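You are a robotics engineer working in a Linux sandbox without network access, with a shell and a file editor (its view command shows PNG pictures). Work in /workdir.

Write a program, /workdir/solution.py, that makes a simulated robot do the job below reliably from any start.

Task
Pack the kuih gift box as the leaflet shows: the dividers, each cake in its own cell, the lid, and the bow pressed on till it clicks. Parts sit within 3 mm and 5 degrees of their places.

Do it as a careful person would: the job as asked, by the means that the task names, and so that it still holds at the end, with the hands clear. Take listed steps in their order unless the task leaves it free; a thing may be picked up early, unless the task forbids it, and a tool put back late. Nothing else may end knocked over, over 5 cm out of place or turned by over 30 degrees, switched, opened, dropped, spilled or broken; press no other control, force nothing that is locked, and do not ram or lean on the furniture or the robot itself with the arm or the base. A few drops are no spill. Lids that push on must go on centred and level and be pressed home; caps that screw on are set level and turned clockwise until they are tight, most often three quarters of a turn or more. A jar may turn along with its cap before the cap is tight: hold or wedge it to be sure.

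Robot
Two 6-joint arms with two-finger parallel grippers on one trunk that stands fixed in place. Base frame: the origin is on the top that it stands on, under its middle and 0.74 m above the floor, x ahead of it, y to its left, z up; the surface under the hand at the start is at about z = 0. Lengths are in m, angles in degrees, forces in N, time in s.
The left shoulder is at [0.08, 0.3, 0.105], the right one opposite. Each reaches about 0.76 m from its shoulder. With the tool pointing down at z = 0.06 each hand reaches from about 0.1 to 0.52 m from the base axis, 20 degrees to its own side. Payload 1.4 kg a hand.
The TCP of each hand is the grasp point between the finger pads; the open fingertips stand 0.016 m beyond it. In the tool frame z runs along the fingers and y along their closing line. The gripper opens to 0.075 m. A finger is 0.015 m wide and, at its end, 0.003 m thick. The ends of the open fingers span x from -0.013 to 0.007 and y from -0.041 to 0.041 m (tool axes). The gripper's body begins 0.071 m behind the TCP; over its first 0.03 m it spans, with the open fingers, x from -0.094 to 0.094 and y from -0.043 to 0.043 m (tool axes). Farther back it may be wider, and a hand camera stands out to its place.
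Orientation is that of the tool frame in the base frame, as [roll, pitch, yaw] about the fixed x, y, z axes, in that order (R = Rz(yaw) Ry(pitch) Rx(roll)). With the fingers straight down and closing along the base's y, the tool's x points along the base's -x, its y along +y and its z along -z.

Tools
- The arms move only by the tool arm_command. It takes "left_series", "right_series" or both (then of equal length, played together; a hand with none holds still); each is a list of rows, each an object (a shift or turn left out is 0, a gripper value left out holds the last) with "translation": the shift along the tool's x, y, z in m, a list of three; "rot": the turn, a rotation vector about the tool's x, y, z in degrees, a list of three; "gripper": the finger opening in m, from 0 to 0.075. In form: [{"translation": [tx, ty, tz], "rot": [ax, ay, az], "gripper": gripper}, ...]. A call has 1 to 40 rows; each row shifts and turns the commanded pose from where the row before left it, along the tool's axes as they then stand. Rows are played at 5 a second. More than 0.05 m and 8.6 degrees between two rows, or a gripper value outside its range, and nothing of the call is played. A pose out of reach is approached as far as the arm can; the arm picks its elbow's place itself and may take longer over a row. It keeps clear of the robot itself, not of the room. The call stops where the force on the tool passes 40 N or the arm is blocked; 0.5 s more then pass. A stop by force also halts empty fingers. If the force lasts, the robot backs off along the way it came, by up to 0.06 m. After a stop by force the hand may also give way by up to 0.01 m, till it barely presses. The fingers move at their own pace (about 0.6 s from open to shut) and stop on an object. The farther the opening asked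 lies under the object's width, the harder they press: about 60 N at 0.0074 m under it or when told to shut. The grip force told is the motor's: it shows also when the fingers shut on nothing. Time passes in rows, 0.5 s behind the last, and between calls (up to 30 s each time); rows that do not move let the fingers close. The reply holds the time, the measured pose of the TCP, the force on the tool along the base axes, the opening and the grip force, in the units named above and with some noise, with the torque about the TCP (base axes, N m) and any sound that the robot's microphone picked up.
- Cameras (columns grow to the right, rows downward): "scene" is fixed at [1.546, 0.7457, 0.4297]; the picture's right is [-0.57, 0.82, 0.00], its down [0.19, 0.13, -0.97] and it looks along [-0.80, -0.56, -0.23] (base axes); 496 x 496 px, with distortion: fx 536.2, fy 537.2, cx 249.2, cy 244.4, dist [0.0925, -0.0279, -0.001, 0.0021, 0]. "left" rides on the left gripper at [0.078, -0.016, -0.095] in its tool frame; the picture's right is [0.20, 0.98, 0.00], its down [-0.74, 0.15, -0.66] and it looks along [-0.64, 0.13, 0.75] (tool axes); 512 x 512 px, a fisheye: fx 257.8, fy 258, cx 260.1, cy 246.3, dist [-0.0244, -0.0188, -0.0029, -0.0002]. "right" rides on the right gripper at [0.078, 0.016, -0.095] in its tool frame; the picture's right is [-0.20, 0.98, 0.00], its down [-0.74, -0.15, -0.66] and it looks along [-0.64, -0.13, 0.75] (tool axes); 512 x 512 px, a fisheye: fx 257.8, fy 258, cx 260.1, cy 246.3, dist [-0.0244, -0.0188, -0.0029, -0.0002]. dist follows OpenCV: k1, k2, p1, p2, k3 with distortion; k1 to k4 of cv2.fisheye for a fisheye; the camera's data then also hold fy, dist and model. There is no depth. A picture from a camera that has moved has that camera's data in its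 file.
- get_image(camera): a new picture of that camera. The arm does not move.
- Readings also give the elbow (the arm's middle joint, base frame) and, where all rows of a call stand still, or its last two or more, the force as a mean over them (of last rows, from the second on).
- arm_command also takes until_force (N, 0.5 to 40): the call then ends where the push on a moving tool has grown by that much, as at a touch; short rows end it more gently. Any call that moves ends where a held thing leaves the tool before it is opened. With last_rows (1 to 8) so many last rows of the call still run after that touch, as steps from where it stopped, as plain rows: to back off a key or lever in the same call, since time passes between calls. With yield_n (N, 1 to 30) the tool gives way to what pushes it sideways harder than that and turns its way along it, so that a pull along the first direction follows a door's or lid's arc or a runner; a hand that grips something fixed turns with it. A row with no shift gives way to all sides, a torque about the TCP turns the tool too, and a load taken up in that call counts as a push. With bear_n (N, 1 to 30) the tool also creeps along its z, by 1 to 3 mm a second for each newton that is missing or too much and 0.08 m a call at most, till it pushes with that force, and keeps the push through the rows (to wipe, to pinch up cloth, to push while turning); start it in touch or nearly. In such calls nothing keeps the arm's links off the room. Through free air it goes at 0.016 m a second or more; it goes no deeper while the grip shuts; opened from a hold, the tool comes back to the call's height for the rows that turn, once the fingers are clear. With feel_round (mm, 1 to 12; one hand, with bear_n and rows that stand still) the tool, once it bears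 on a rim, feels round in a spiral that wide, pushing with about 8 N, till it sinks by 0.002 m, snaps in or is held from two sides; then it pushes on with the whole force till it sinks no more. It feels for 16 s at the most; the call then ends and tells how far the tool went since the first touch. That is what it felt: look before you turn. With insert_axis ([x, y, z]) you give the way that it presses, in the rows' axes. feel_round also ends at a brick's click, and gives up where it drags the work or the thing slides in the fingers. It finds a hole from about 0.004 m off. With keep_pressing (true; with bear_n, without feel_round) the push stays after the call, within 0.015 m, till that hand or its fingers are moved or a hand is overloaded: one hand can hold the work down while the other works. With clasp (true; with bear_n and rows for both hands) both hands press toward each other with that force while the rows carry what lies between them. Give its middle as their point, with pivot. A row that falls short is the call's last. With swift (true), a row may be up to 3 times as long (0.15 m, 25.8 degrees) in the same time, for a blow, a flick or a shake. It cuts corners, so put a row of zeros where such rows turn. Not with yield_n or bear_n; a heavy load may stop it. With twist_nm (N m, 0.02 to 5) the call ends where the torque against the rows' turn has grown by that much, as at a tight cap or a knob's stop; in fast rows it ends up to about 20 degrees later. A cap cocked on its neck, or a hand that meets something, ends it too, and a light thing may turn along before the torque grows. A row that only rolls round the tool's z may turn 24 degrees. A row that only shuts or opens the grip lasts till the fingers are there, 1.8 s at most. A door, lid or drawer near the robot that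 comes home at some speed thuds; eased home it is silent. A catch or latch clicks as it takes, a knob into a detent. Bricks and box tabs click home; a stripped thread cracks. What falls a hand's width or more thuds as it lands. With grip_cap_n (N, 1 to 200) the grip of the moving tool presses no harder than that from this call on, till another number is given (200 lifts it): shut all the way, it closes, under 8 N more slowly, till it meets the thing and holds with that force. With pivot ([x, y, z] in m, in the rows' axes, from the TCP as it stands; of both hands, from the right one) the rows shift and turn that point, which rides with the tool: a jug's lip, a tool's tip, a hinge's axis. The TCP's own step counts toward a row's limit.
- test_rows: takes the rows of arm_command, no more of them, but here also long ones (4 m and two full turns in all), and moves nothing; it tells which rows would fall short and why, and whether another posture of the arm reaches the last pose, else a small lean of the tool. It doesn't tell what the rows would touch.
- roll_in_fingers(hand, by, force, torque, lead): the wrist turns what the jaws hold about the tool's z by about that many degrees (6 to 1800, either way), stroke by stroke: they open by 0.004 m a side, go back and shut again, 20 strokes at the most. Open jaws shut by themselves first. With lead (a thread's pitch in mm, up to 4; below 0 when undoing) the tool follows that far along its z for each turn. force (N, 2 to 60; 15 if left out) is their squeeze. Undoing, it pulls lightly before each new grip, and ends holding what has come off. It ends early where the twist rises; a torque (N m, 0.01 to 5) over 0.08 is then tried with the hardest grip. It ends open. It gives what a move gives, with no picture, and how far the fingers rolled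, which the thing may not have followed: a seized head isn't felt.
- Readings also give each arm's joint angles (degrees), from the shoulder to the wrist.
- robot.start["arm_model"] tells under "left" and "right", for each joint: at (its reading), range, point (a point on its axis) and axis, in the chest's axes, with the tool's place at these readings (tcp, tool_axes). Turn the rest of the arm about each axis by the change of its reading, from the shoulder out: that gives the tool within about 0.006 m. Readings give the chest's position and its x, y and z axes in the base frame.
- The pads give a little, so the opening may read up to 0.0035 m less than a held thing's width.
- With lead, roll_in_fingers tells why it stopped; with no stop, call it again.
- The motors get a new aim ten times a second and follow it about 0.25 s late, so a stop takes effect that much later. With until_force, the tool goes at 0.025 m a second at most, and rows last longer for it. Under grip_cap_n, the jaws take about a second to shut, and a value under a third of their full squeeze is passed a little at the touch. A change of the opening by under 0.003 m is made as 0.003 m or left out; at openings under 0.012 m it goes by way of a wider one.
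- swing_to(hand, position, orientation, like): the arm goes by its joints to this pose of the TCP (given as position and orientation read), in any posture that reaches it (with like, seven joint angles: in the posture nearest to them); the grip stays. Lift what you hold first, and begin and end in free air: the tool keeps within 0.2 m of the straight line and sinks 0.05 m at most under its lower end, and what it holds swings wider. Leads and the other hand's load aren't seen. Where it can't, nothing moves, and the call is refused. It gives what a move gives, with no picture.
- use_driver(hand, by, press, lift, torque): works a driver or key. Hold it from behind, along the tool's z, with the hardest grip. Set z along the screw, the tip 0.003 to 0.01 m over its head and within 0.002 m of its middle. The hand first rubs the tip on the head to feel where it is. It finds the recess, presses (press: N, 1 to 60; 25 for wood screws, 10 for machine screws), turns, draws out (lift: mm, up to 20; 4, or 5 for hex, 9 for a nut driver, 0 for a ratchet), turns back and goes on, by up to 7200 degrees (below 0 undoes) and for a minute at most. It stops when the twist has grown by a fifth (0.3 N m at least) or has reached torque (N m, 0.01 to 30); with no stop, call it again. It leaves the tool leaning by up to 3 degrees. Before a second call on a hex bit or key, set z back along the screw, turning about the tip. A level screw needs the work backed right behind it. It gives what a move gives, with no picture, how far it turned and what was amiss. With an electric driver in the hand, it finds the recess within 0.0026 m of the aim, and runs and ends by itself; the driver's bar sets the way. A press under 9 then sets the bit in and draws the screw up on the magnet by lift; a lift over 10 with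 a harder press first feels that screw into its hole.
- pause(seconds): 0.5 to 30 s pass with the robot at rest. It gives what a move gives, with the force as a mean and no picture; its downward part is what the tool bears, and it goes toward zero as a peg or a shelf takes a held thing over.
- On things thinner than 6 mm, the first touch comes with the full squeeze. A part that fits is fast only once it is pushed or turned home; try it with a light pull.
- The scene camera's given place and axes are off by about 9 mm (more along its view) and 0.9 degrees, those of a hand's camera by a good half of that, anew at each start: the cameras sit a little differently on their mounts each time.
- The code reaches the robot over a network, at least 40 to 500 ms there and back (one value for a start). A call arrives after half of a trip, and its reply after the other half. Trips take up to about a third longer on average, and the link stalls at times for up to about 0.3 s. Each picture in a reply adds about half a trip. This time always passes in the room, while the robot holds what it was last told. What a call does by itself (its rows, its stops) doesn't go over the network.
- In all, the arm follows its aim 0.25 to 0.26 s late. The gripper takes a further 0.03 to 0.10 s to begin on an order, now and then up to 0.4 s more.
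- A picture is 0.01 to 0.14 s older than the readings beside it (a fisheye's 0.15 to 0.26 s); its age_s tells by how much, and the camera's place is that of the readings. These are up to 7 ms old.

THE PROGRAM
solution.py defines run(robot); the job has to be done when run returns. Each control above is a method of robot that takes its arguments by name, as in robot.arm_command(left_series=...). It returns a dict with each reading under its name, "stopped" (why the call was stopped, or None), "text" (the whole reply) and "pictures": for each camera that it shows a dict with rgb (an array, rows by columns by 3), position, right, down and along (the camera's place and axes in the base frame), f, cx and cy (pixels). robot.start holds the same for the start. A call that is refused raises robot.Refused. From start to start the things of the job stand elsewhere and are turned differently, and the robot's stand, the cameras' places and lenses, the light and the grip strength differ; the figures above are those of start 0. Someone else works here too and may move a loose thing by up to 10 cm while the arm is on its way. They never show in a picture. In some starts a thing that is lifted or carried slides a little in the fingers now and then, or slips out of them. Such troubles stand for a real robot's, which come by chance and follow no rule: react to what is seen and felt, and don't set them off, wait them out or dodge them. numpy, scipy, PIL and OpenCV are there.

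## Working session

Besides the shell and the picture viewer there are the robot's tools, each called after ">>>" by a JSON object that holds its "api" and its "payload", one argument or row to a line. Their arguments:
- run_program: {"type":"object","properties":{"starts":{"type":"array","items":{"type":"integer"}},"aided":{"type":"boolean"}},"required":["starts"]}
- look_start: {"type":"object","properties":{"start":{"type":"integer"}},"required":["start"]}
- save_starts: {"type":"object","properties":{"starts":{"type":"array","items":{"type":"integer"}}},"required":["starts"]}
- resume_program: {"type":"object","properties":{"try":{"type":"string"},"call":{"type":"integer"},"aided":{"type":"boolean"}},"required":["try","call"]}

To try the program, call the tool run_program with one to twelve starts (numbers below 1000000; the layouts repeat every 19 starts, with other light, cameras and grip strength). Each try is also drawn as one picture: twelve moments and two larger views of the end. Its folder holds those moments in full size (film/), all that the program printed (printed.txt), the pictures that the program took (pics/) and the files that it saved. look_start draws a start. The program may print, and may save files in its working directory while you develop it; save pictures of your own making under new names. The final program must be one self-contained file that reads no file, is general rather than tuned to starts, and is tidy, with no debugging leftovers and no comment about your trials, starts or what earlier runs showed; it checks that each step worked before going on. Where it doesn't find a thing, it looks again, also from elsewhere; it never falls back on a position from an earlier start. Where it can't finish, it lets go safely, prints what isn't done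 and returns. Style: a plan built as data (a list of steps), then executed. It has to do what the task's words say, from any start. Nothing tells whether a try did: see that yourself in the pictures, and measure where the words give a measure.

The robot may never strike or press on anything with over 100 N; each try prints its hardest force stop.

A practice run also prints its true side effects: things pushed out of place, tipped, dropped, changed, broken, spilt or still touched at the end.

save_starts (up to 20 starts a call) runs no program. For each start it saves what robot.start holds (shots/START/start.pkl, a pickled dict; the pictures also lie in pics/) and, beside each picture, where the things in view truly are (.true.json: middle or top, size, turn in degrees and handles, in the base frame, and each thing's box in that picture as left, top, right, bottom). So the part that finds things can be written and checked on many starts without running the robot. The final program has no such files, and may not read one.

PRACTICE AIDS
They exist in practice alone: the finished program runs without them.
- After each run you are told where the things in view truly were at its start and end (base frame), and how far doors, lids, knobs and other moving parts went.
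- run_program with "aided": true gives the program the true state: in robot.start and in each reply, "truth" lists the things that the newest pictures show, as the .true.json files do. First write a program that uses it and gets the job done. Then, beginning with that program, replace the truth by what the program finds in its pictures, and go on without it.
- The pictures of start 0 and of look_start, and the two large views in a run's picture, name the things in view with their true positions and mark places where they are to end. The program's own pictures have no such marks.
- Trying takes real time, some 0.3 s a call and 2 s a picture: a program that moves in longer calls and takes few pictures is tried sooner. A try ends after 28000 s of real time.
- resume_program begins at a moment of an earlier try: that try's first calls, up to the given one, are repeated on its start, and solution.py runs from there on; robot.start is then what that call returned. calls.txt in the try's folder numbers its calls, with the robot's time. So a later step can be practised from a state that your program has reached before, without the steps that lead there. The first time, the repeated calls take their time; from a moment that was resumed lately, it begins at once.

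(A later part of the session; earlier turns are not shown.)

```bash
cd /workdir/dev; sed -n '18,145p' src/c_seeing.py; grep -n "look.*rack" ../runs/058_start0/log.txt | cut -c1-70 | tail -8; cat rl.py
```

```text
CONTRAST, PLAINNESS = contrasts()
HUES = dict(blue=(90, 165, .25), pink=(10, 65, .33), red=(-40, 10, .5), yellow=(-102, -45, .27),
            green=(-142, -102, .3), ribbon=(-178, -138, .3))    # from and to in degrees, least saturation


class View:
    """A fisheye picture, balanced on the table's colour. Points are given in the camera's axes."""

    def __init__(self, picture, pose, balance):
        self.focus = np.array([picture['f'], picture['fy']])
        self.centre, self.bend = np.array([picture['cx'], picture['cy']]), np.r_[picture['dist'][::-1], 1]
        rgb = picture['rgb'].astype(np.float32)
        self.pixels = np.dstack(np.meshgrid(*map(np.arange, rgb.shape[1::-1])))
        self.lit = (norm(self.pixels - self.centre) < 262).astype(np.uint8)
        self.clear = self.lit.copy()
        self.balance = self.table_colour(rgb[::4, ::4], pose, balance)
        self.image = rgb * (PALETTE[0] / self.balance).astype(np.float32)

    def table_colour(self, rgb, pose, known):
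        rays = self.rays(self.pixels[::4, ::4]) @ pose[:3, :3].T
        red, green, blue = np.moveaxis(rgb + 1, -1, 0)
        pink = ((rays[..., 2] < -pose[2, 3]) & (green > 50) & (red > 1.06 * green) & (red < 1.5 * green)
                & (red * blue > 1.02 * green ** 2) & (blue < 1.15 * green))
        if pink.sum() < 100:
            return known
        return np.median(rgb[pink & (green >= np.median(green[pink]))], axis=0)

    def project(self, points):
        r = np.hypot(points[..., 0], points[..., 1]) + 1e-12
        angle = np.arctan2(r, points[..., 2])
        scale = angle * np.polyval(self.bend, np.minimum(angle, 1.3) ** 2) / r
        return points[..., :2] * scale[..., None] * self.focus + self.centre

    def rays(self, pixels):
        xy = (pixels - self.centre) / self.focus
        angle = r = norm(xy)[..., None] + 1e-12
        for _ in range(6):
            angle = r / np.polyval(self.bend, np.minimum(angle, 1.3) ** 2)
        return np.concatenate([xy * np.sin(angle) / r, np.cos(angle)], -1)

    @staticmethod
    def sample(image, pixels, how=cv2.INTER_LINEAR):
        count = pixels.size // 2
        spots = np.zeros((count // 512 + 1, 512, 2), np.float32)
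        spots.reshape(-1, 2)[:count] = pixels.reshape(-1, 2)
        values = cv2.remap(image, spots, None, how).reshape((-1,) + image.shape[2:])
        return values[:count].reshape(pixels.shape[:-1] + image.shape[2:])

    def sees(self, pixels):
        return self.sample(self.clear, pixels, cv2.INTER_NEAREST) > 0

    def cover(self, shape, pose, margin=3):
        """Marks the pixels as hidden that a shape stands in front of."""
        t = np.linspace(0, 1, 16)[:, None, None]
        for k in range(len(shape.stuff)):
            edges = shape.edges[shape.owners == k]
            points = apply(pose, (edges[:, 0] * (1 - t) + edges[:, 1] * t).reshape(-1, 3))
            points = points[points[:, 2] > .05 * norm(points)]
            if len(points):
                hull = cv2.convexHull(self.project(points).round().astype(np.int32))
                cv2.fillConvexPoly(self.clear, hull, 0)
                cv2.polylines(self.clear, [hull], True, 0, 2 * margin)

    def soft(self):
        return cv2.GaussianBlur(self.image, None, 1.5)

    def tints(self):
        """For each tint a picture that tells how much each pixel has it, from 0 to 1."""
        image = cv2.GaussianBlur(self.image, None, .7)
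        red, green, blue = np.moveaxis(np.log(image + 8), -1, 0)
        warm, cool, light = red - green - .08, blue - green + .06, image.mean(-1)
        hue, strength = np.arctan2(cool, warm) / DEG, np.hypot(warm, cool)
        tints = {name: (hue > low) & (hue < high) & (strength > least) for name, (low, high, least) in HUES.items()}
        tints.update(table=(warm > .065) & (warm < .32) & (abs(cool + .03) < .14) & (light > 60),
                     dark=(light < 70) & (strength < .35), pale=(warm < .07) & (strength < .38) & (light > 55),
                     bright=np.clip(image[..., 1] / cv2.blur(image[..., 1], (25, 25)) - .8, 0, .5) * 2,
                     gilt=np.clip((cv2.medianBlur(cool, 5) + cv2.blur(cool, (15, 15))) / 2 - cool - .02, 0, .08) / .08)
        tints['paper'] = tints['pale'] & (light > .7 * cv2.dilate(light, np.ones((31, 31))))
        return {name: cv2.GaussianBlur(tint.astype(np.float32), None, .8) for name, tint in tints.items()}

    def spot(self, look, camera, free, places, count):
        """The likeliest poses of a thing with this look at the given places, judged by the free pixels."""
        period, rows = look
        free = free.astype(np.float32)

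        def rate(poses, tint, wanted, points):
            pixels = self.project(apply(inv(camera) @ poses, np.array(points) * MM))
            seen, has = self.sample(free, pixels), self.sample(self.tints[tint], pixels)
            return ((seen * (has if wanted else 1 - has)).mean(-1) + .05) / (seen.mean(-1) + .25)

        poses = flat(*places.T, np.arctan2(*(camera[:2, 3] - places).T[::-1]))
        poses = poses[rate(poses, *rows[0]) > .45]
        if period == 360:
            poses = poses[np.argsort(norm(poses[:, :3, 3] - camera[:3, 3]))[:1500]]
        turns = about(2, np.arange(0, period or 1, 6) * DEG)
        scores = np.ones((len(turns), len(poses)))
        for done, row in enumerate(rows, 1):
            alive = np.nonzero(scores > .3 ** done * .5)
            scores[alive] *= rate(poses[alive[1]] @ turns[alive[0]], *row)
            scores[scores < .45 ** len(rows)] = 0
        found, apart = [], max(norm(np.array(rows[1][2])[:, :2]).mean() * MM / 2, .03)
        while len(found) < count and scores.size and scores.max() > 0:
            turn, place = np.unravel_index(scores.argmax(), scores.shape)
            found.append((poses[place] @ turns[turn], scores.max() ** (1 / len(rows))))
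            scores[:, norm(poses[:, :3, 3] - poses[place, :3, 3]) < apart] = 0
        return found

    def agreement(self, shape, pose, scene):
        """How many pixels of a shape should show, and the share of them that have its tints."""
        corners = self.project(apply(pose, np.concatenate(shape.corners))).clip(0, 511)
        low, size = corners.min(0), np.ptp(corners, axis=0) + 1e-6
        pixels = low + size * np.random.default_rng(0).random((1200, 2))
        pixels = pixels[self.sees(pixels)]
        rays = self.rays(pixels)
        depth, stuff = first_hit([(shape, pose)], rays)
        shows = np.isfinite(depth)
        shows[shows] = depth[shows] < first_hit(scene, rays[shows])[0]
        has = [self.sample(self.tints[tint], pixels[shows & (stuff == STUFF.index(name))]) / usual
               for name, (tint, usual) in TINT_OF.items() if STUFF.index(name) in shape.stuff]
        has = np.concatenate(has + [np.zeros(0)])
        return len(has) * size.prod() / 1200, has.sum() / max(len(has), 1)


def first_hit(scene, rays):
276:look 89 right lid:97/1173/3103/141 MISSED rack 
286:look 90 right lid:95/1546/3388/127 MISSED rack 
290:look 91 right yc:90/184/3021/104 MISSED rack 
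292:look 92 right yc:92/214/4526/104 MISSED rack 
298:look 93 right yc:96/128/3577/104 MISSED rack inhand [   2.9    0. 
300:look 94 right yc:89/128/3563/105 box:64/560/15207/135 MISSED rack 
302:look 95 right yc:73/130/3574/105 box:66/575/16890/135 MISSED rack 
311:look 96 right yc:76/176/1898/105 box:64/720/16368/132 MISSED rack 
"""rl.py RUN k look0 look1: replays a try from checkpoint k with the current code, as far as the calls agree."""
from harness import *
import os,re
run,k,a,b=sys.argv[1],sys.argv[2],int(sys.argv[3]),int(sys.argv[4])
R=Replay(f'/workdir/runs/{run}/rec.pkl');W=load(f'/workdir/runs/{run}/ck_{k}.pkl',R)
m=re.search(r"resume='(.*?)'",open(f'/workdir/runs/{run}/solution.py').read())
first=int(re.search(r'CK \w+ (\d+)',open(f'/workdir/runs/{run}/log.txt').read()).group(1)) if m else 0
R.n=CFG['base']-first;CFG.update(base=first,out='/tmp/rp');os.makedirs('/tmp/rp',exist_ok=True)
old=World.look
def look(W,arm,*w):
    r=old(W,arm,*w)
    if W.looks>=b:raise Replay.End()
    return r
World.look=look
try:steps(W,range(int(k),15))
except (Replay.End,Setback) as e:print('end',e)
for l in LOG:
    if not l.startswith(' ') and not(l.startswith('look') and int(l.split()[1])<a):print(l[:200])
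```

```bash
cd /workdir/dev; wc -l src/*.py; cat src/a_geometry.py src/b_things.py
```

```text
   197 src/a_geometry.py
   175 src/b_things.py
   278 src/c_seeing.py
   159 src/d_belief.py
    96 src/e_eye.py
   140 src/f_arm.py
   193 src/g_world.py
   153 src/h_moves.py
   301 src/i_ways.py
   343 src/j_work.py
    44 src/k_plan.py
  2079 total
import contextlib
import functools
import itertools
from dataclasses import dataclass

import cv2
import numpy as np
from scipy.sparse import csr_matrix
from scipy.sparse.csgraph import dijkstra
from scipy.spatial import ConvexHull, cKDTree
from scipy.spatial.transform import Rotation

DEBUG = False
MM = 0.001
DEG = np.pi / 180


# ---------------------------------------------------------------- rigid motions

def frame(p=(0, 0, 0), R=np.eye(3)):
    """The 4 x 4 pose with origin p and axes R; either may be a stack."""
    p, R = np.asarray(p, float), np.asarray(R, float)
    T = np.zeros(np.broadcast_shapes(p.shape[:-1], R.shape[:-2]) + (4, 4))
    T[..., :3, :3], T[..., :3, 3], T[..., 3, 3] = R, p, 1
    return T


def about(axis, angle):
    """The turn about the x, y or z axis (0, 1, 2), as a pose."""
    angle = np.asarray(angle, float)
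    T, i, j = np.zeros(angle.shape + (4, 4)), (axis + 1) % 3, (axis + 2) % 3
    T[..., axis, axis] = T[..., 3, 3] = 1
    T[..., i, i] = T[..., j, j] = np.cos(angle)
    T[..., j, i], T[..., i, j] = np.sin(angle), -np.sin(angle)
    return T


def shift(x=0., y=0., z=0.):
    return frame(np.stack(np.broadcast_arrays(x, y, z), -1))


def flat(x, y, yaw=0., z=0.):
    return shift(x, y, z) @ about(2, yaw)


def yaw_of(T):
    return np.arctan2(T[..., 1, 0], T[..., 0, 0])


def inv(T):
    R = np.swapaxes(T[..., :3, :3], -1, -2)
    return frame(-(R @ T[..., :3, 3:])[..., 0], R)


def apply(T, points):
    """Points (n x 3) carried by a pose, or by each of a stack of poses."""
    return np.asarray(points) @ np.swapaxes(T[..., :3, :3], -1, -2) + T[..., None, :3, 3]


def twist(x):
    """The pose for six numbers: a shift and a rotation vector."""
    x = np.array(x, float)
    return frame(x[..., :3], Rotation.from_rotvec(x[..., 3:]).as_matrix())


def untwist(T):
    return np.concatenate([T[..., :3, 3], Rotation.from_matrix(T[..., :3, :3]).as_rotvec()], -1)


def apart(a, b):
    """The distance and the angle between two poses."""
    step = untwist(inv(a) @ b)
    return np.array([norm(step[:3]), norm(step[3:])])


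def adjoint(T):
    """Carries a small twist from a pose's own axes to its parent's."""
    R, A = T[:3, :3], np.zeros((6, 6))
    A[:3, :3], A[3:, 3:], A[:3, 3:] = R, R, np.cross(T[:3, 3], R.T).T
    return A


def norm(v):
    return np.linalg.norm(v, axis=-1)


def unit(v):
    return v / (norm(v)[..., None] + 1e-12)


def wrap(angle, period=2 * np.pi):
    return (angle + period / 2) % period - period / 2


def spread(*values):
    """Six standard deviations, given in mm and degrees."""
    return np.array(values) * np.repeat([MM, DEG], 3)


def covariance(sigma):
    """From standard deviations, or from a matrix whose columns are independent ways to be off."""
    return sigma @ sigma.T if sigma.ndim == 2 else np.diag(sigma ** 2)


# ---------------------------------------------------------------- shapes

class Shape:
    """A union of convex solids, each given as (stuff, corners in mm[, whether its outline is used])."""

    def __init__(self, solids):
        self.solids = solids
        self.stuff = np.array([STUFF.index(solid[0]) for solid in solids])
        self.corners = [np.array(solid[1], float) * MM for solid in solids]
        planes, edges, owners = [], [], []
        for k, (solid, V) in enumerate(zip(solids, self.corners)):
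            hull = ConvexHull(V)
            planes.append(np.unique(hull.equations.round(6) + 0., axis=0))
            for i, (triangle, neighbours) in enumerate(zip(hull.simplices, hull.neighbors)):
                for corner, j in enumerate(neighbours):
                    a, b = hull.equations[[i, j], :3]
                    if j > i and a @ b < .9999:
                        edges.append([*V[np.delete(triangle, corner)], a, b])
                        owners.append(k)
        self.planes = np.array([np.resize(p, (max(map(len, planes)), 4)) for p in planes])
        self.edges, self.owners = np.array(edges), np.array(owners)
        self.traced = np.array([len(solid) < 3 or solid[2] for solid in solids])
        every = np.concatenate(self.corners)
        self.low, self.high = every.min(0), every.max(0)
        self.middle, self.radius = (self.low + self.high) / 2, norm(self.high - self.low) / 2

    def hit(self, eye, rays):
        """How far along each ray the shape begins (inf if it is missed), and the stuff met there."""
        far, stuff = np.full(len(rays), np.inf), np.zeros(len(rays), int)
        near = norm(np.cross(self.middle - eye, unit(rays))) < self.radius
        if near.any():
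            slope = np.tensordot(rays[near], self.planes[..., :3], (1, 2))
            t = -(self.planes @ np.r_[eye, 1]) / np.where(slope == 0, 1e-12, slope)
            enter, leave = np.where(slope < 0, t, 0).max(-1), np.where(slope >= 0, t, np.inf).min(-1)
            enter = np.where((enter < leave) & (enter > 0), enter, np.inf)
            far[near], stuff[near] = enter.min(1), self.stuff[enter.argmin(1)]
        return far, stuff

    def gap(self, pose, balls):
        """The least room between the shape and each set of balls (x, y, z, radius), never overstated."""
        local = (balls[..., :3] - pose[:3, 3]) @ pose[:3, :3]
        far = norm(np.maximum(abs(local - self.middle) - (self.high - self.low) / 2, 0))
        near = far < balls[..., 3] + .03
        if near.any():
            sides = (np.tensordot(local[near], self.planes[..., :3], (1, 2)) + self.planes[..., 3]).max(-1).min(-1)
            far[near] = np.where(far[near] > 0, np.maximum(far[near], sides), sides)
        return (far - balls[..., 3]).min(-1)

    def squeezed(self, axis, scale):
        """The shape as it is when it has given way along an axis."""
        squeeze = np.eye(3) + (scale - 1) * np.outer(axis, axis)
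        return Shape([(stuff, np.array(corners) @ squeeze, *rest) for stuff, corners, *rest in self.solids])

    def balls(self):
        """Small balls strung along the shape's edges."""
        points = np.concatenate([np.linspace(a, b, int(norm(b - a) / .015) + 2) for a, b in self.edges[:, :2]])
        points = points[np.unique((points / .008).round(), axis=0, return_index=True)[1]]
        return np.insert(points, 3, MM, 1)


def carry(T, balls):
    centres = apply(T, balls[:, :3])
    return np.concatenate([centres, np.broadcast_to(balls[:, 3:], centres.shape[:-1] + (1,))], -1)


def between(start, end, parts):
    """Poses at these parts of the straight way from one pose to another."""
    parts = np.asarray(parts, float)[:, None]
    turn = twist(parts * untwist(frame(R=end[:3, :3] @ start[:3, :3].T)))[:, :3, :3]
    return frame(start[:3, 3] + parts * (end - start)[:3, 3], turn @ start[:3, :3])


def brick(xs, ys, zs):
    return list(itertools.product(xs, ys, zs))


def lathe(profile, sides=16):
    """Corners of a round solid with this (radius, height) profile."""
    angles = np.arange(sides) * 2 * np.pi / sides
    grow = 2 / (1 + np.cos(np.pi / sides))
    return [(grow * r * np.cos(a), grow * r * np.sin(a), z) for r, z in profile for a in angles]


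def slab(half, corner, zs):
    """Corners of a square layer with cut corners."""
    return [(sx * x, sy * y, z) for sx, sy, z in brick((1, -1), (1, -1), zs)
            for x, y in ((half, half - corner), (half - corner, half))]


def fourfold(solids):
    return [(stuff, apply(about(2, k * np.pi / 2), corners), *rest)
            for k in range(4) for stuff, corners, *rest in solids]
# Colours as they look where the table has the first of them.
COLOUR = dict(table=(185, 150, 140), far=(170, 168, 152), hand=(55, 52, 50), card=(50, 47, 44), floor=(58, 55, 52),
              rib=(140, 122, 75), wood=(100, 70, 36), lemon=(165, 122, 38), white=(175, 168, 152),
              gold=(175, 130, 45), steel=(130, 122, 115), leaf=(58, 98, 35), pink=(205, 100, 135),
              yellow=(160, 115, 30), blue=(78, 98, 158), green=(74, 135, 48), red=(160, 40, 28),
              rice=(125, 122, 102), shade=(60, 55, 45), ribbon=(32, 100, 55), paper=(205, 203, 190), print=(95, 92, 82))
STUFF = list(COLOUR)

PITCH = 61 * MM            # from cell to cell of the box
FLOOR = 6 * MM             # top of the box's floor
RIM = 38 * MM
LENGTH = 179 * MM          # of a divider
HEIGHT = 22 * MM
LID_SEAT = 26 * MM         # the lid's lower edge when it is on
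LID_TOP = 16 * MM
STUD_FOOT = 17.6 * MM      # where the bow rests, over the lid's lower edge


def box_shape():
    wall = [(x, side * y, z) for side in (1, -1) for z in (3, 37.5) for x, y in ((90, 90), (92.6, 91), (91.8, 91.8))]
    ribs = [('rib', [(x, slot + side * y, z) for x in (85.2, 90)
                     for y, z in ((2.1, 6), (5, 6), (2.1, 24.8), (4.4, 29.8), (5, 29.8))])
            for slot in (-30.5, 30.5) for side in (1, -1)]
    return Shape([('floor', brick((-90, 90), (-90, 90), (0, 6)), False)] + fourfold([('card', wall)] + ribs))


def divider_shape(stuff):
    return Shape([(stuff, [(side * x, y, z) for side in (1, -1) for y in (-1.5, 1.5)
                           for x, z in ((87, 0), (89.5, 2.3), (89.5, 20.5), (88, 22))])])


def rack_shape():
    blocks = [('wood', brick((x - 8, x + 8), (y - 5, y + 5), (6, 13.5)), False) for x in (-65, 65) for y in (-48, -16, 16, 48)]
    return Shape([('wood', brick((-76.4, 76.4), (-62.8, 55.8), (0, 6)))] + blocks)


def cake_shape(*layers):
    return Shape([(stuff, slab(16, 2.1, zs)) for stuff, zs in layers])


def on_leaflet(u, v, out=0):
    """The point u mm from the leaflet's left edge and v mm up from its foot; x points out of its face."""
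    return out - .485 * v, u - 214, .875 * v


STEP_PICTURES = [[(u + 102.5 * (k % 4), v - 88 * (k // 4)) for u, v in ((46, 249), (98, 237), (77, 191), (24, 207))]
                 for k in range(7)]
PICTURES = STEP_PICTURES + [[(90, 87), (158, 72), (133, 12), (66, 32)], [(283, 12), (352, 12), (352, 81), (283, 81)]]


def leaflet_shape():
    board = [on_leaflet(*corner) for corner in brick((0, 428), (0, 303), (-3, 0))]
    return Shape([('paper', board)] + [('print', [on_leaflet(u, v, out) for u, v in picture for out in (0, .3)])
                                       for picture in PICTURES])


# A finger from its tip back: tool z, x of its back edge, and y of its inner and outer faces (mm).
FINGER = [(14, -1, .2, 2.7), (8, -10, .2, 3.8), (0, -17, .2, 5.3), (-9, -25.6, .8, 6.7), (-16, -31.7, 1.2, 8.7),
          (-28, -43, 2, 13.8), (-40, -52, 2.5, 18.7), (-49, -58, 2.5, 22.5), (-72, -75, 2.5, 24)]
FRONT = 7                  # tool x of the fingers' front faces (mm)


@functools.lru_cache(64)
def hand_shape(opening):
    """The gripper at an opening given in mm."""
    fingers = [('hand', [(x, side * (opening / 2 + y), z) for z, back, inner, outer in FINGER[i:i + 2]
                         for x, y in ((FRONT, 0), (FRONT, outer), (back, inner), (back, inner + 1))], i < 7)
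               for side in (1, -1) for i in range(len(FINGER) - 1)]
    return Shape(fingers + [('hand', brick((-90, 8), (-70, 70), (-112, -64)), False),
                            ('hand', brick((-70, -7), (-32, 32), (-220, -112)), False)])


@functools.lru_cache(64)
def hand_balls(opening, camera_y):
    """Balls (x, y, z, radius) that fill the gripper and its camera at an opening given in mm."""
    table, balls = np.array(FINGER, float)[::-1], []
    for z in (13, 8, 2, -5, -13, -23, -36, -52):
        back, outer = (np.interp(z, table[:, 0], table[:, column]) for column in (1, 3))
        for x, r in ((FRONT - outer / 2, outer / 2), ((FRONT + back) / 2, outer / 3), (back + 2, 2)):
            balls += [(x, side * (opening / 2 + r), z, r) for side in (1, -1)]
    balls += [(x, y, -88, 24) for x in (-68, -44, -20) for y in (-35, 0, 35)]
    balls += [(-44, 0, -125, 36), (-44, 0, -166, 42), (-80, 0, -166, 32)]
    balls += [(78, camera_y, -95, 16), (88, camera_y, -107, 16), (52, camera_y, -112, 11), (26, camera_y / 2, -122, 11), (4, 0, -128, 14)]
    return np.array(balls) * MM


SHAPES = {
    'box': box_shape(),
    'yellow divider': divider_shape('lemon'),
    'white divider': divider_shape('white'),
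    'rack': rack_shape(),
    'leaflet': leaflet_shape(),
    'tray': Shape([('leaf', brick((-102, 102), (-102, 102), (0, 3.3)))] + fourfold(
        [('steel', [(x, side * (x - 2), z) for side in (1, -1) for x, z in ((102, 0), (102, 4), (109, 11), (112, 10))])])),
    'pink cake': cake_shape(('pink', (0, 28))),
    'yellow cake': cake_shape(('yellow', (0, 28))),
    'blue cake': cake_shape(('blue', (0, 10)), ('rice', (10, 16)), ('blue', (16, 28))),
    'green cake': cake_shape(('rice', (0, 16)), ('green', (16, 28))),
    'red cake': Shape([('red', lathe([(15.9, 0), (17.5, 8), (16.7, 15), (13.4, 21), (5, 26)]))]),
    'lid': Shape(fourfold([('gold', [(x, side * x, z) for x in (88.8, 92.9) for side in (1, -1) for z in (16, 16.3)])])
                 + [('gold', lathe([(14.2, 16), (14.2, 17.6)])), ('gold', lathe([(7.8, 17.6), (7.8, 31.3), (6.8, 32.3)]))]),
    'bow': Shape([('ribbon', lathe([(12.3, 0), (12.3, 17.2)])),
                  ('ribbon', lathe([(18, 17.2), (22.7, 22), (22.6, 27), (17, 32), (8, 36.8)]))]),
}

SLOTS = [('yellow divider', -48), ('yellow divider', -16), ('white divider', 16), ('white divider', 48)]
SHAPES['full rack'] = Shape(SHAPES['rack'].solids + [(stuff, np.add(corners, (0, y, 6)))
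                                                     for kind, y in SLOTS for stuff, corners in SHAPES[kind].solids])

# The turn after which a thing looks the same again, where that is not a quarter turn.
PERIODS = {'yellow divider': 180, 'white divider': 180, 'rack': 360, 'leaflet': 360, 'red cake': 15, 'bow': 15}

# In its cell a cake's sides are in the shade, and its top is what shows.
TOPS = {tint + ' cake': Shape([(tint, slab(16, 2.1, (27.5, 28))), ('shade', slab(16, 2.1, (0, 27.5)), False)])
        for tint in ('pink', 'yellow', 'blue', 'green')}

# What an arm has to keep clear of, where that is more than the eye makes out.
BULKS = {
    'lid': Shape([('gold', brick((-97, 97), (-97, 97), (0, 16))), ('gold', lathe([(8, 16), (8, 32)], 8))]),
    'leaflet': Shape([('paper', [on_leaflet(u, v, 2) for u in (-4, 432) for v in (0, 307)] + brick([-195], (-216, 216), [0])),
                      ('far', brick((-400, -245), (-1500, 1500), (0, 1500)))]),
    'red cake': Shape([('red', lathe([(17.5, 0), (17.5, 26)], 8))]),
    'bow': Shape([('ribbon', lathe([(12.3, 0), (22.7, 20), (22.7, 30), (8, 37)], 8))]),
}
BULKS = SHAPES | BULKS
TRUNK = Shape([('hand', np.add(lathe([(50, 0), (50, 120)], 8), (30, 20, 0))),
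               ('hand', np.add(lathe([(50, 120), (60, 900)], 8), (30, 20, 0)))]
              + [('hand', brick((0, 120), (y - 60, y + 60), (0, 90))) for y in (-300, 300)])


def square(half, z, count=4):
    """Points spread along the sides of a square."""
    side = [(half, y, z) for y in np.linspace(-half, half, 2 * count + 1)[1::2]]
    return np.concatenate([apply(about(2, k * np.pi / 2), side) for k in range(4)])


def ring(radius, z, count=12):
    return lathe([(radius, z)], count)


def cake_look(tint):
    return 0, [(tint, True, ring(7, 22, 6)), (tint, False, ring(36, 14))]


def divider_look(tint):
    along = np.linspace(-70, 70, 8)
    return 180, [(tint, True, [(0, 0, 14)]), (tint, True, brick(along, [0], [14])),
                 (tint, False, brick(along, (-25, 25), [14])), (tint, False, brick((-115, 115), [0], [14]))]


# How each kind is first spotted: the turn after which it repeats (0: no turn is tried), and rows of
# (tint, whether these points have it, points in mm). The first row holds for any turn.
LOOKS = {
    'box': (0, [('dark', True, ring(75, 25)), ('dark', False, ring(145, 19, 24))]),
    'tray': (90, [('green', True, ring(40, 4) + ring(90, 4)), ('green', True, square(90, 4, 6)),
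                  ('green', False, square(125, 8, 6))]),
    'full rack': (360, [('yellow', True, ring(30, 10)), ('yellow', True, brick((-50, -25, 0, 25, 50), (-48, -16), [20])),
                        ('pale', True, brick((-70, -35, 0, 35, 70), (16, 48), [22])),
                        ('table', True, brick((-115, 115), (-48, 0, 48), [10]) + brick((-50, 0, 50), (-90, 90), [8]))]),
    'lid': (90, [('yellow', True, ring(3, 24, 4)), ('gilt', True, square(91, 16, 8)), ('gilt', False, square(55, 16))]),
    'leaflet': (360, [('paper', True, [(-5, 0, 25)]), ('table', True, [(25, y, 0) for y in range(-200, 201, 50)]),
                      ('paper', False, [on_leaflet(*np.mean(picture, 0)) for picture in PICTURES]),
                      ('paper', True, [on_leaflet(*np.mean(picture, 0) + (du, 0)) for picture in PICTURES
                                       for du in (-50, 50)])]),
    'bow': (0, [('ribbon', True, ring(10, 25, 6)), ('ribbon', False, ring(42, 20))]),
    'green cake': (0, [('green', True, ring(7, 28, 6)), ('pale', True, brick([17], (-8, 0, 8), (5, 9, 13))),
                       ('bright', True, ring(7, 28, 6))]),
    **{tint + ' cake': cake_look(tint) for tint in ('pink', 'yellow', 'blue', 'red')},
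    'yellow divider': divider_look('yellow'),
    'white divider': divider_look('pale'),
}
# The tint of each stuff, and the share of its pixels that usually shows it.
TINT_OF = dict(card=('dark', .7), lemon=('yellow', .9), white=('pale', .55), gold=('gilt', .55), leaf=('green', .7),
               pink=('pink', .55), yellow=('yellow', .95), blue=('blue', .9), green=('green', .9), rice=('pale', .7),
               red=('red', .85), ribbon=('ribbon', .8), paper=('pale', .95))
```

```bash
cd /workdir/dev; cat src/i_ways.py
```

```text
# ---------------------------------------------------------------- choosing grips

def pinch(x, low, tilt):
    """The tool in a thing's axes, its pads at x and its lowest point at low (mm), tilted by so many degrees."""
    rise = 9 * np.sin(abs(tilt) * DEG) + 8 * np.cos(tilt * DEG)
    return shift(x * MM, 0, (low + rise) * MM) @ leaning(tilt) @ shift(2 * MM, 0, -6 * MM)


def fingertip(tilt, roll=0):
    """The tool, tilted by so many degrees, with a fingertip at the origin: shut, or splayed and rolled onto its side."""
    if roll:
        return leaning(tilt) @ about(2, roll * np.pi / 2) @ shift(-3 * MM, roll * (SPLAY / 2 + 2.7 * MM), -14 * MM)
    return leaning(tilt) @ shift(-np.minimum(3 + np.asarray(tilt) / 3, 6.5) * MM, 0, -14.5 * MM)


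@contextlib.contextmanager
def supposing(thing, pose):
    """Lets a thing on the table stand elsewhere for the length of a thought."""
    local, thing.local = thing.local, pose
    try:
        yield
    finally:
        thing.local = local


def shares(steps):
    """Weights for these steps by which each family of parts counts the same."""
    families = [step.family for step in steps]
    return np.array([1 / families.count(family) / len(set(families)) for family in families])


class Hold:
    """The ways to grip a kind of thing: variants (tool pose, cost), each in all turns of the thing's symmetry.

    The fingers open by spare beyond its width, and never shut farther on a soft thing than it gives (mm).
    """

    def __init__(self, turns, variants, width, spare, force, give=None):
        poses, costs = zip(*variants)
        self.turns = about(2, np.arange(turns) * 2 * np.pi / turns)[:, None]
        self.grasps = self.turns @ np.array(poses)
        self.costs, self.width, self.spare, self.force = np.array(costs), width * MM, spare * MM, force
        self.shut = (width - give) * MM if give else 0


def upright(low, tilts, cost=0):
    return [(pinch(0, low, tilt), cost + ((tilt - 12) / 30) ** 2) for tilt in tilts]


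CAKE_TILTS = (-8, 2, 12, 20, 28, 35, 42)
DIVIDER = Hold(2, [(pinch(x, 12.5, tilt), (tilt / 50) ** 4 + max(-x - 50 + tilt / 3, 0) ** 2 / 1500)
                   for x in (-77, -70, -62, -54, -46, -8) for tilt in (0, 10, 20, 28, 35, 41, 46, 50, 53, 55)], 3, 14, 200)
HOLDS = {
    'yellow divider': DIVIDER,
    'white divider': DIVIDER,
    **{tint + ' cake': Hold(4, upright(6, CAKE_TILTS) + upright(13, CAKE_TILTS, 1.5), 32, 18.4, 2, 7.7)
       for tint in ('pink', 'yellow', 'blue', 'green')},
    'red cake': Hold(24, upright(4.5, CAKE_TILTS), 33.7, 19, 2, 7.7),
    'lid': Hold(4, [(about(2, turn * DEG) @ pose, cost) for turn in range(0, 90, 15)
                    for pose, cost in upright(19.5, (0, 10, 18, 25, 32, 38, 44))], 15.6, 22, 200),
    'bow': Hold(24, upright(13, CAKE_TILTS), 45, 17, 2, 13.5),
    'box': Hold(4, [(shift(0, 91.5 * MM) @ about(2, turn) @ pinch(x, 23, tilt), (tilt / 45) ** 2 + abs(x) / 150)
                    for turn in (0, np.pi) for x in (-59, 0, 59) for tilt in (0, 12, 24, 36, 46)], 3, 18, 30),
}
PICK_LIFTS = ((0, 0), (.012, .003), (.028, .028))       # up and back along the tool: at the thing, above it, hovering
PUT_LIFTS = ((0, 0), (.05, 0))
SPLAY = 50 * MM
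# Where a fingertip may bear on a flat thing to slide it, and half the sides of its footprint (mm).
BEARINGS = dict(lid=square(78, 16, 3), rack=brick((-69, 69), (-60, -32, 0, 32), [6]))
FOOTPRINTS = dict(box=(92, 92), lid=(96, 96), rack=(89, 62))


def footing(plan, thing, poses):
    """The least room round a flat thing at each pose."""
    points = np.array(brick(*np.linspace(-1, 1, 13) * np.c_[list(FOOTPRINTS[thing.kind])], [0]))
    return View.sample(plan, World.cells(apply(poses, points * MM))).min(-1)


class Slides:
    """The poses to which a flat thing can be slid over a floor plan, and how long the way to each is."""

    def __init__(self, thing, plan, turns=0):
        nodes = np.moveaxis(np.mgrid[-35:36, -35:36, -turns:turns + 1], 0, -1)
        self.nodes, self.start, self.steps = nodes.reshape(-1, 3), thing.pose, np.array([.012, .012, 7.5 * DEG])
        home, room = len(self.nodes) // 2, np.full(len(self.nodes), -1.)
        poses = self.poses(self.nodes)
        roomy = View.sample(plan, World.cells(poses[:, :3, 3])) > min(FOOTPRINTS[thing.kind]) * MM - .015
        roomy[home] = True
        room[roomy] = footing(plan, thing, poses[roomy])
        free = np.flatnonzero(room >= min(room[home] - MM, 2 * MM))
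        a, b = free[cKDTree(self.nodes[free]).query_pairs(1.8, output_type='ndarray').T]
        weights = norm((self.nodes[a] - self.nodes[b]) * self.steps * [1, 1, .15]) * (1 + 3 * np.exp(.5 - (room[a] + room[b]) / .015))
        self.lengths, self.before = dijkstra(csr_matrix((weights, (a, b)), room.shape * 2), False, home, True)
        self.goals = np.flatnonzero(np.isfinite(self.lengths))

    def poses(self, nodes):
        x, y, turn = (nodes * self.steps).T
        return shift(x, y) @ self.start @ about(2, turn)

    def path(self, goal):
        """The poses on the way to a goal, smoothed."""
        way = [goal]
        while self.before[way[0]] >= 0:
            way.insert(0, self.before[way[0]])
        nodes = self.nodes[np.pad(way, 2, 'edge')]
        return self.poses((nodes[:-2] + nodes[1:-1] + nodes[2:]) / 3)


@dataclass
class Way:
    """One way to do a step: the arm, the thing, the tool in the thing's axes and the thing's place in the box."""
    cost: float
    arm: Arm
    thing: Thing
    grasp: np.ndarray
    place: np.ndarray


@dataclass
class Haul:
    """One way to slide a flat thing under a fingertip: the fingers' opening, the thing's poses and the tool's."""
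    cost: float
    arm: Arm
    thing: Thing
    opening: float
    path: np.ndarray
    poses: np.ndarray

    def sweep(self):
        """Balls that fill the room that it takes."""
        hand = self.arm.balls(self.arm.joints_for(np.r_[self.poses, raised(self.poses, *PICK_LIFTS[-1])]), self.opening)
        return np.concatenate([*hand, *carry(self.path, self.thing.bulk.balls)])


class Planner(Mover):
    """Weighs the grips by reach and by room."""

    def __init__(self, robot):
        super().__init__(robot)
        self.packed, self.clicked, self.setbacks = {}, False, 0

    def gape(self, thing):
        """How far the fingers open to take a thing; in a cell there is less room."""
        hold = HOLDS[thing.kind]
        return hold.width + hold.spare / (2 if thing.family == 'cake' and self.level(thing.kind, thing.pose) == FLOOR else 1)

    def efforts(self, arm, poses, lifts, opening=None, but=()):
        """The cost of having the tool at each pose and above it; room counts if an opening is given."""
        q = arm.joints_for(np.array([raised(poses, *lift) for lift in lifts]))
        cost = arm.strain(q).max(0)
        able = np.isfinite(cost)
        if opening is not None and able.any():
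            room = self.room(arm, q[:, able], opening, but, alone=True).min(0)
            cost[able] += np.where(room > MM, 3 * MM / np.maximum(room, MM), np.inf)
        return cost

    def grasps(self, thing):
        """The tool's possible poses in a thing's axes, by turn and variant; a held thing has but one variant."""
        hold = HOLDS[thing.kind]
        return hold.turns @ inv(thing.local) if self.holder(thing) else hold.grasps

    def picks(self, arm, thing, but=()):
        hold = HOLDS[thing.kind]
        if self.holder(thing):
            return np.where((np.arange(len(hold.turns))[:, None] == 0) & (arm.held is thing), 0, np.inf)
        under = [self.rack] * ('divider' in thing.kind) + [self.tray] * ('cake' in thing.kind)
        return hold.costs + self.efforts(arm, thing.pose @ hold.grasps, PICK_LIFTS, self.gape(thing), (thing, *under, *but))

    def puts(self, arm, step, boxes, but=None):
        places = boxes @ raised(step.place, .008 * ('divider' in step.kind))
        poses = places[..., None, None, :, :] @ self.grasps(self.spares(step)[0])
        return self.efforts(arm, poses, PUT_LIFTS, but and HOLDS[step.kind].width + 5 * MM, but)

    def spares(self, step):
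        """The parts that may serve for a step: the one that it has begun with, or else those not yet packed."""
        if step in self.packed:
            return [self.packed[step]]
        return [thing for thing in self.found(*self.packed.values()) if thing.kind == step.kind]

    def way(self, step, things=None):
        """The best way to do a step with the box where it stands, or None."""
        best, grasps = None, self.grasps(self.spares(step)[0])
        for arm, thing in itertools.product(self.arms, things or self.spares(step)):
            picks = self.picks(arm, thing)
            if np.isfinite(picks).any():
                puts = self.puts(arm, step, self.box.pose, (thing,))
                costs = picks.min(0) + puts.min(0) + .3 * norm(arm.pose[:3, 3] - thing.pose[:3, 3])
                k = (costs + self.dice.random(len(costs)) * max(self.setbacks - 1, 0)).argmin()
                if costs[k] < (best.cost if best else np.inf):
                    grasp = grasps[picks[:, k].argmin(), k]
                    best = Way(costs[k], arm, thing, grasp, step.place @ grasps[puts[:, k].argmin(), k] @ inv(grasp))
        return best

    def contents(self, *holders):
        return [thing for thing in self.found() if thing.parent in holders]

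    def drag(self, poses):
        """The best arm and grip on the box's wall to lead it through these poses, or None."""
        hold, choices = HOLDS['box'], []
        grasps, inside = hold.grasps.reshape(-1, 4, 4), self.contents(self.box)
        for arm in (arm for arm in self.arms if arm.held is None):
            cost = self.picks(arm, self.box).ravel() + arm.strain(arm.joints_for(poses[:, None] @ grasps)).max(0)
            choices += [(cost[k], arm, grasps[k]) for k in np.argsort(cost)[:8] if np.isfinite(cost[k])]
        for _, arm, grasp in sorted(choices, key=lambda choice: choice[0]):
            q = arm.joints_for(np.r_[poses @ grasp, [raised(poses[-1] @ grasp, *PICK_LIFTS[-1])]])
            if np.isfinite(arm.strain(q)).all() and self.room(arm, q, .02, (self.box, *inside), alone=True).min() > 6 * MM:
                return arm, grasp

    def beyond(self, points, reach):
        """How far past a reach the worst pair of points lies; of each pair the one nearer to an arm counts."""
        gaps = np.min([norm((points - arm.chain.base)[..., :2]) for arm in self.arms], 0)
        return np.maximum(gaps.reshape(*gaps.shape[:-1], -1, 2).min(-1).max(-1) - reach, 0)

    def touches(self, thing, but):
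        """For each arm and opening, the tool poses that have a fingertip on a flat thing, and their costs."""
        spots, touches = apply(thing.pose, np.array(BEARINGS[thing.kind]) * MM), []
        tilts, yaws = np.arange(30, 73, 6), np.arange(-30, 31, 10)[:, None, None]
        for arm, roll in itertools.product(self.arms, (-1, 0, 1)):
            headings = np.arctan2(*(spots - arm.chain.base).T[1::-1]) + yaws * DEG
            poses = (frame(spots) @ about(2, headings) @ fingertip(tilts, roll)[:, None]).reshape(-1, 4, 4)
            costs = self.efforts(arm, raised(poses, 6 * MM), PICK_LIFTS, SPLAY * abs(roll), but) + poses[:, 2, 2] / 3
            able = costs < 1.8
            touches += [(arm, SPLAY * abs(roll), poses[able], costs[able])] * int(able.any())
        return touches

    def haul(self, thing, lack, *but):
        """The best stroke to slide a flat thing to where it lacks least, or None; things in but are no obstacle."""
        but = [*but, *self.contents(*but)]
        slides, touches = Slides(thing, self.floor_plan(thing, *but)), self.touches(thing, but)
        goals = slides.poses(slides.nodes[slides.goals])
        costs = lack(goals) + .1 * slides.lengths[slides.goals]
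        but += [thing, *self.contents(thing)]
        for _ in range(30 * bool(touches)):
            k, hauls = costs.argmin(), []
            if costs[k] > lack(thing.pose) - .01:
                break
            path = slides.path(slides.goals[k])
            moves = path @ inv(path[0])
            for arm, opening, starts, efforts in touches:
                some = np.argsort(efforts + self.efforts(arm, moves[-1] @ starts, PICK_LIFTS))[:40]
                poses = moves[:, None] @ starts[some]
                efforts = np.maximum(efforts[some], self.efforts(arm, poses[-1], PICK_LIFTS, opening, but))
                efforts += self.efforts(arm, poses[::3], PICK_LIFTS[:1], opening, but).max(0)
                hauls.append((efforts.min(), Haul(costs[k], arm, thing, opening, path, poses[:, efforts.argmin()])))
            effort, best = min(hauls, key=lambda choice: choice[0])
            if effort < 3:
                return best
            costs[norm((goals - goals[k])[:, :3, 3]) < .02] = np.inf

    def poke(self, point):
        """The best arm and tool pose to press on a point from above."""
        tilts, choices = np.arange(0, 50, 5), []
        for arm in self.arms:
            poses = frame(point) @ about(2, np.arctan2(*(point - arm.chain.base)[1::-1])) @ fingertip(tilts)
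            costs = self.efforts(arm, poses, ((-.01, 0), (.04, 0))) + tilts / 30 + norm(arm.pose[:3, 3] - point)
            choices.append((costs.min(), arm, poses[costs.argmin()]))
        return min(choices, key=lambda choice: choice[0])[1:]

    def ease(self, steps):
        """What these steps cost on average with the box where it stands; it weighs most that the first can be done."""
        costs = [[way.cost if way else 20 for way in (self.way(step, [thing]) for thing in self.spares(step))] for step in steps]
        return shares(steps) @ [np.mean(each) for each in costs] + 40 * (min(costs[0]) >= 20)

    def guess_ease(self, steps, poses):
        """The same for the box at each of many poses, going by the reach alone."""
        total = np.zeros(len(poses))
        for step, share in zip(steps, shares(steps)):
            costs = np.full((len(self.spares(step)), len(poses)), 20.)
            for arm in self.arms:
                picks = np.array([self.picks(arm, thing, (self.box,)).min(0) for thing in self.spares(step)])
                if np.isfinite(picks).any():
                    costs = np.minimum(costs, (picks[:, None] + self.puts(arm, step, poses).min(1)).min(-1))
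            total += share * costs.mean(0)
        return total

    def stand(self, steps, haul=None):
        """A better stand for the box, clear of a haul, with its way there and the grip for it; None if it may stay."""
        box, now = self.box, np.inf if haul else self.ease(steps)
        if now < 2:
            return None
        hauled = (haul.thing, haul.path[-1]) if haul else (self.tray, self.tray.local)
        slides = Slides(box, self.floor_plan(box), 12)
        goals = slides.goals[(slides.nodes[slides.goals] @ [1, 1, 0] % 2 == 0) & (slides.nodes[slides.goals, 2] % 2 == 0)]
        goals = goals[footing(self.floor_plan(box, balls=haul.sweep() if haul else ()), box, slides.poses(slides.nodes[goals])) > .011]
        labels = np.array([0] if self.contents(box) else [0, np.pi / 2])
        goals, labels = np.repeat(goals, len(labels)), np.tile(labels, len(goals))
        poses, fuss = slides.poses(slides.nodes[goals]) @ about(2, labels), .5 + slides.lengths[goals] * .7
        with supposing(*hauled):
            rough = fuss + self.guess_ease(steps, poses)
        best = None
        for tried in range(60):
            if not rough.min(initial=np.inf) < now - .1 or best and tried > 14:
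                break
            k = rough.argmin()
            rough[(norm((poses - poses[k])[:, :3, 3]) < .03) & (abs(wrap(yaw_of(poses) - yaw_of(poses[k]))) < .3)] = np.inf
            with supposing(*hauled), supposing(box, poses[k]):
                cost = self.ease(steps) + fuss[k]
            grip = cost < now and self.drag(slides.path(goals[k]))
            if grip:
                now, best = cost, (slides.path(goals[k]), *grip, labels[k])
        return best
```

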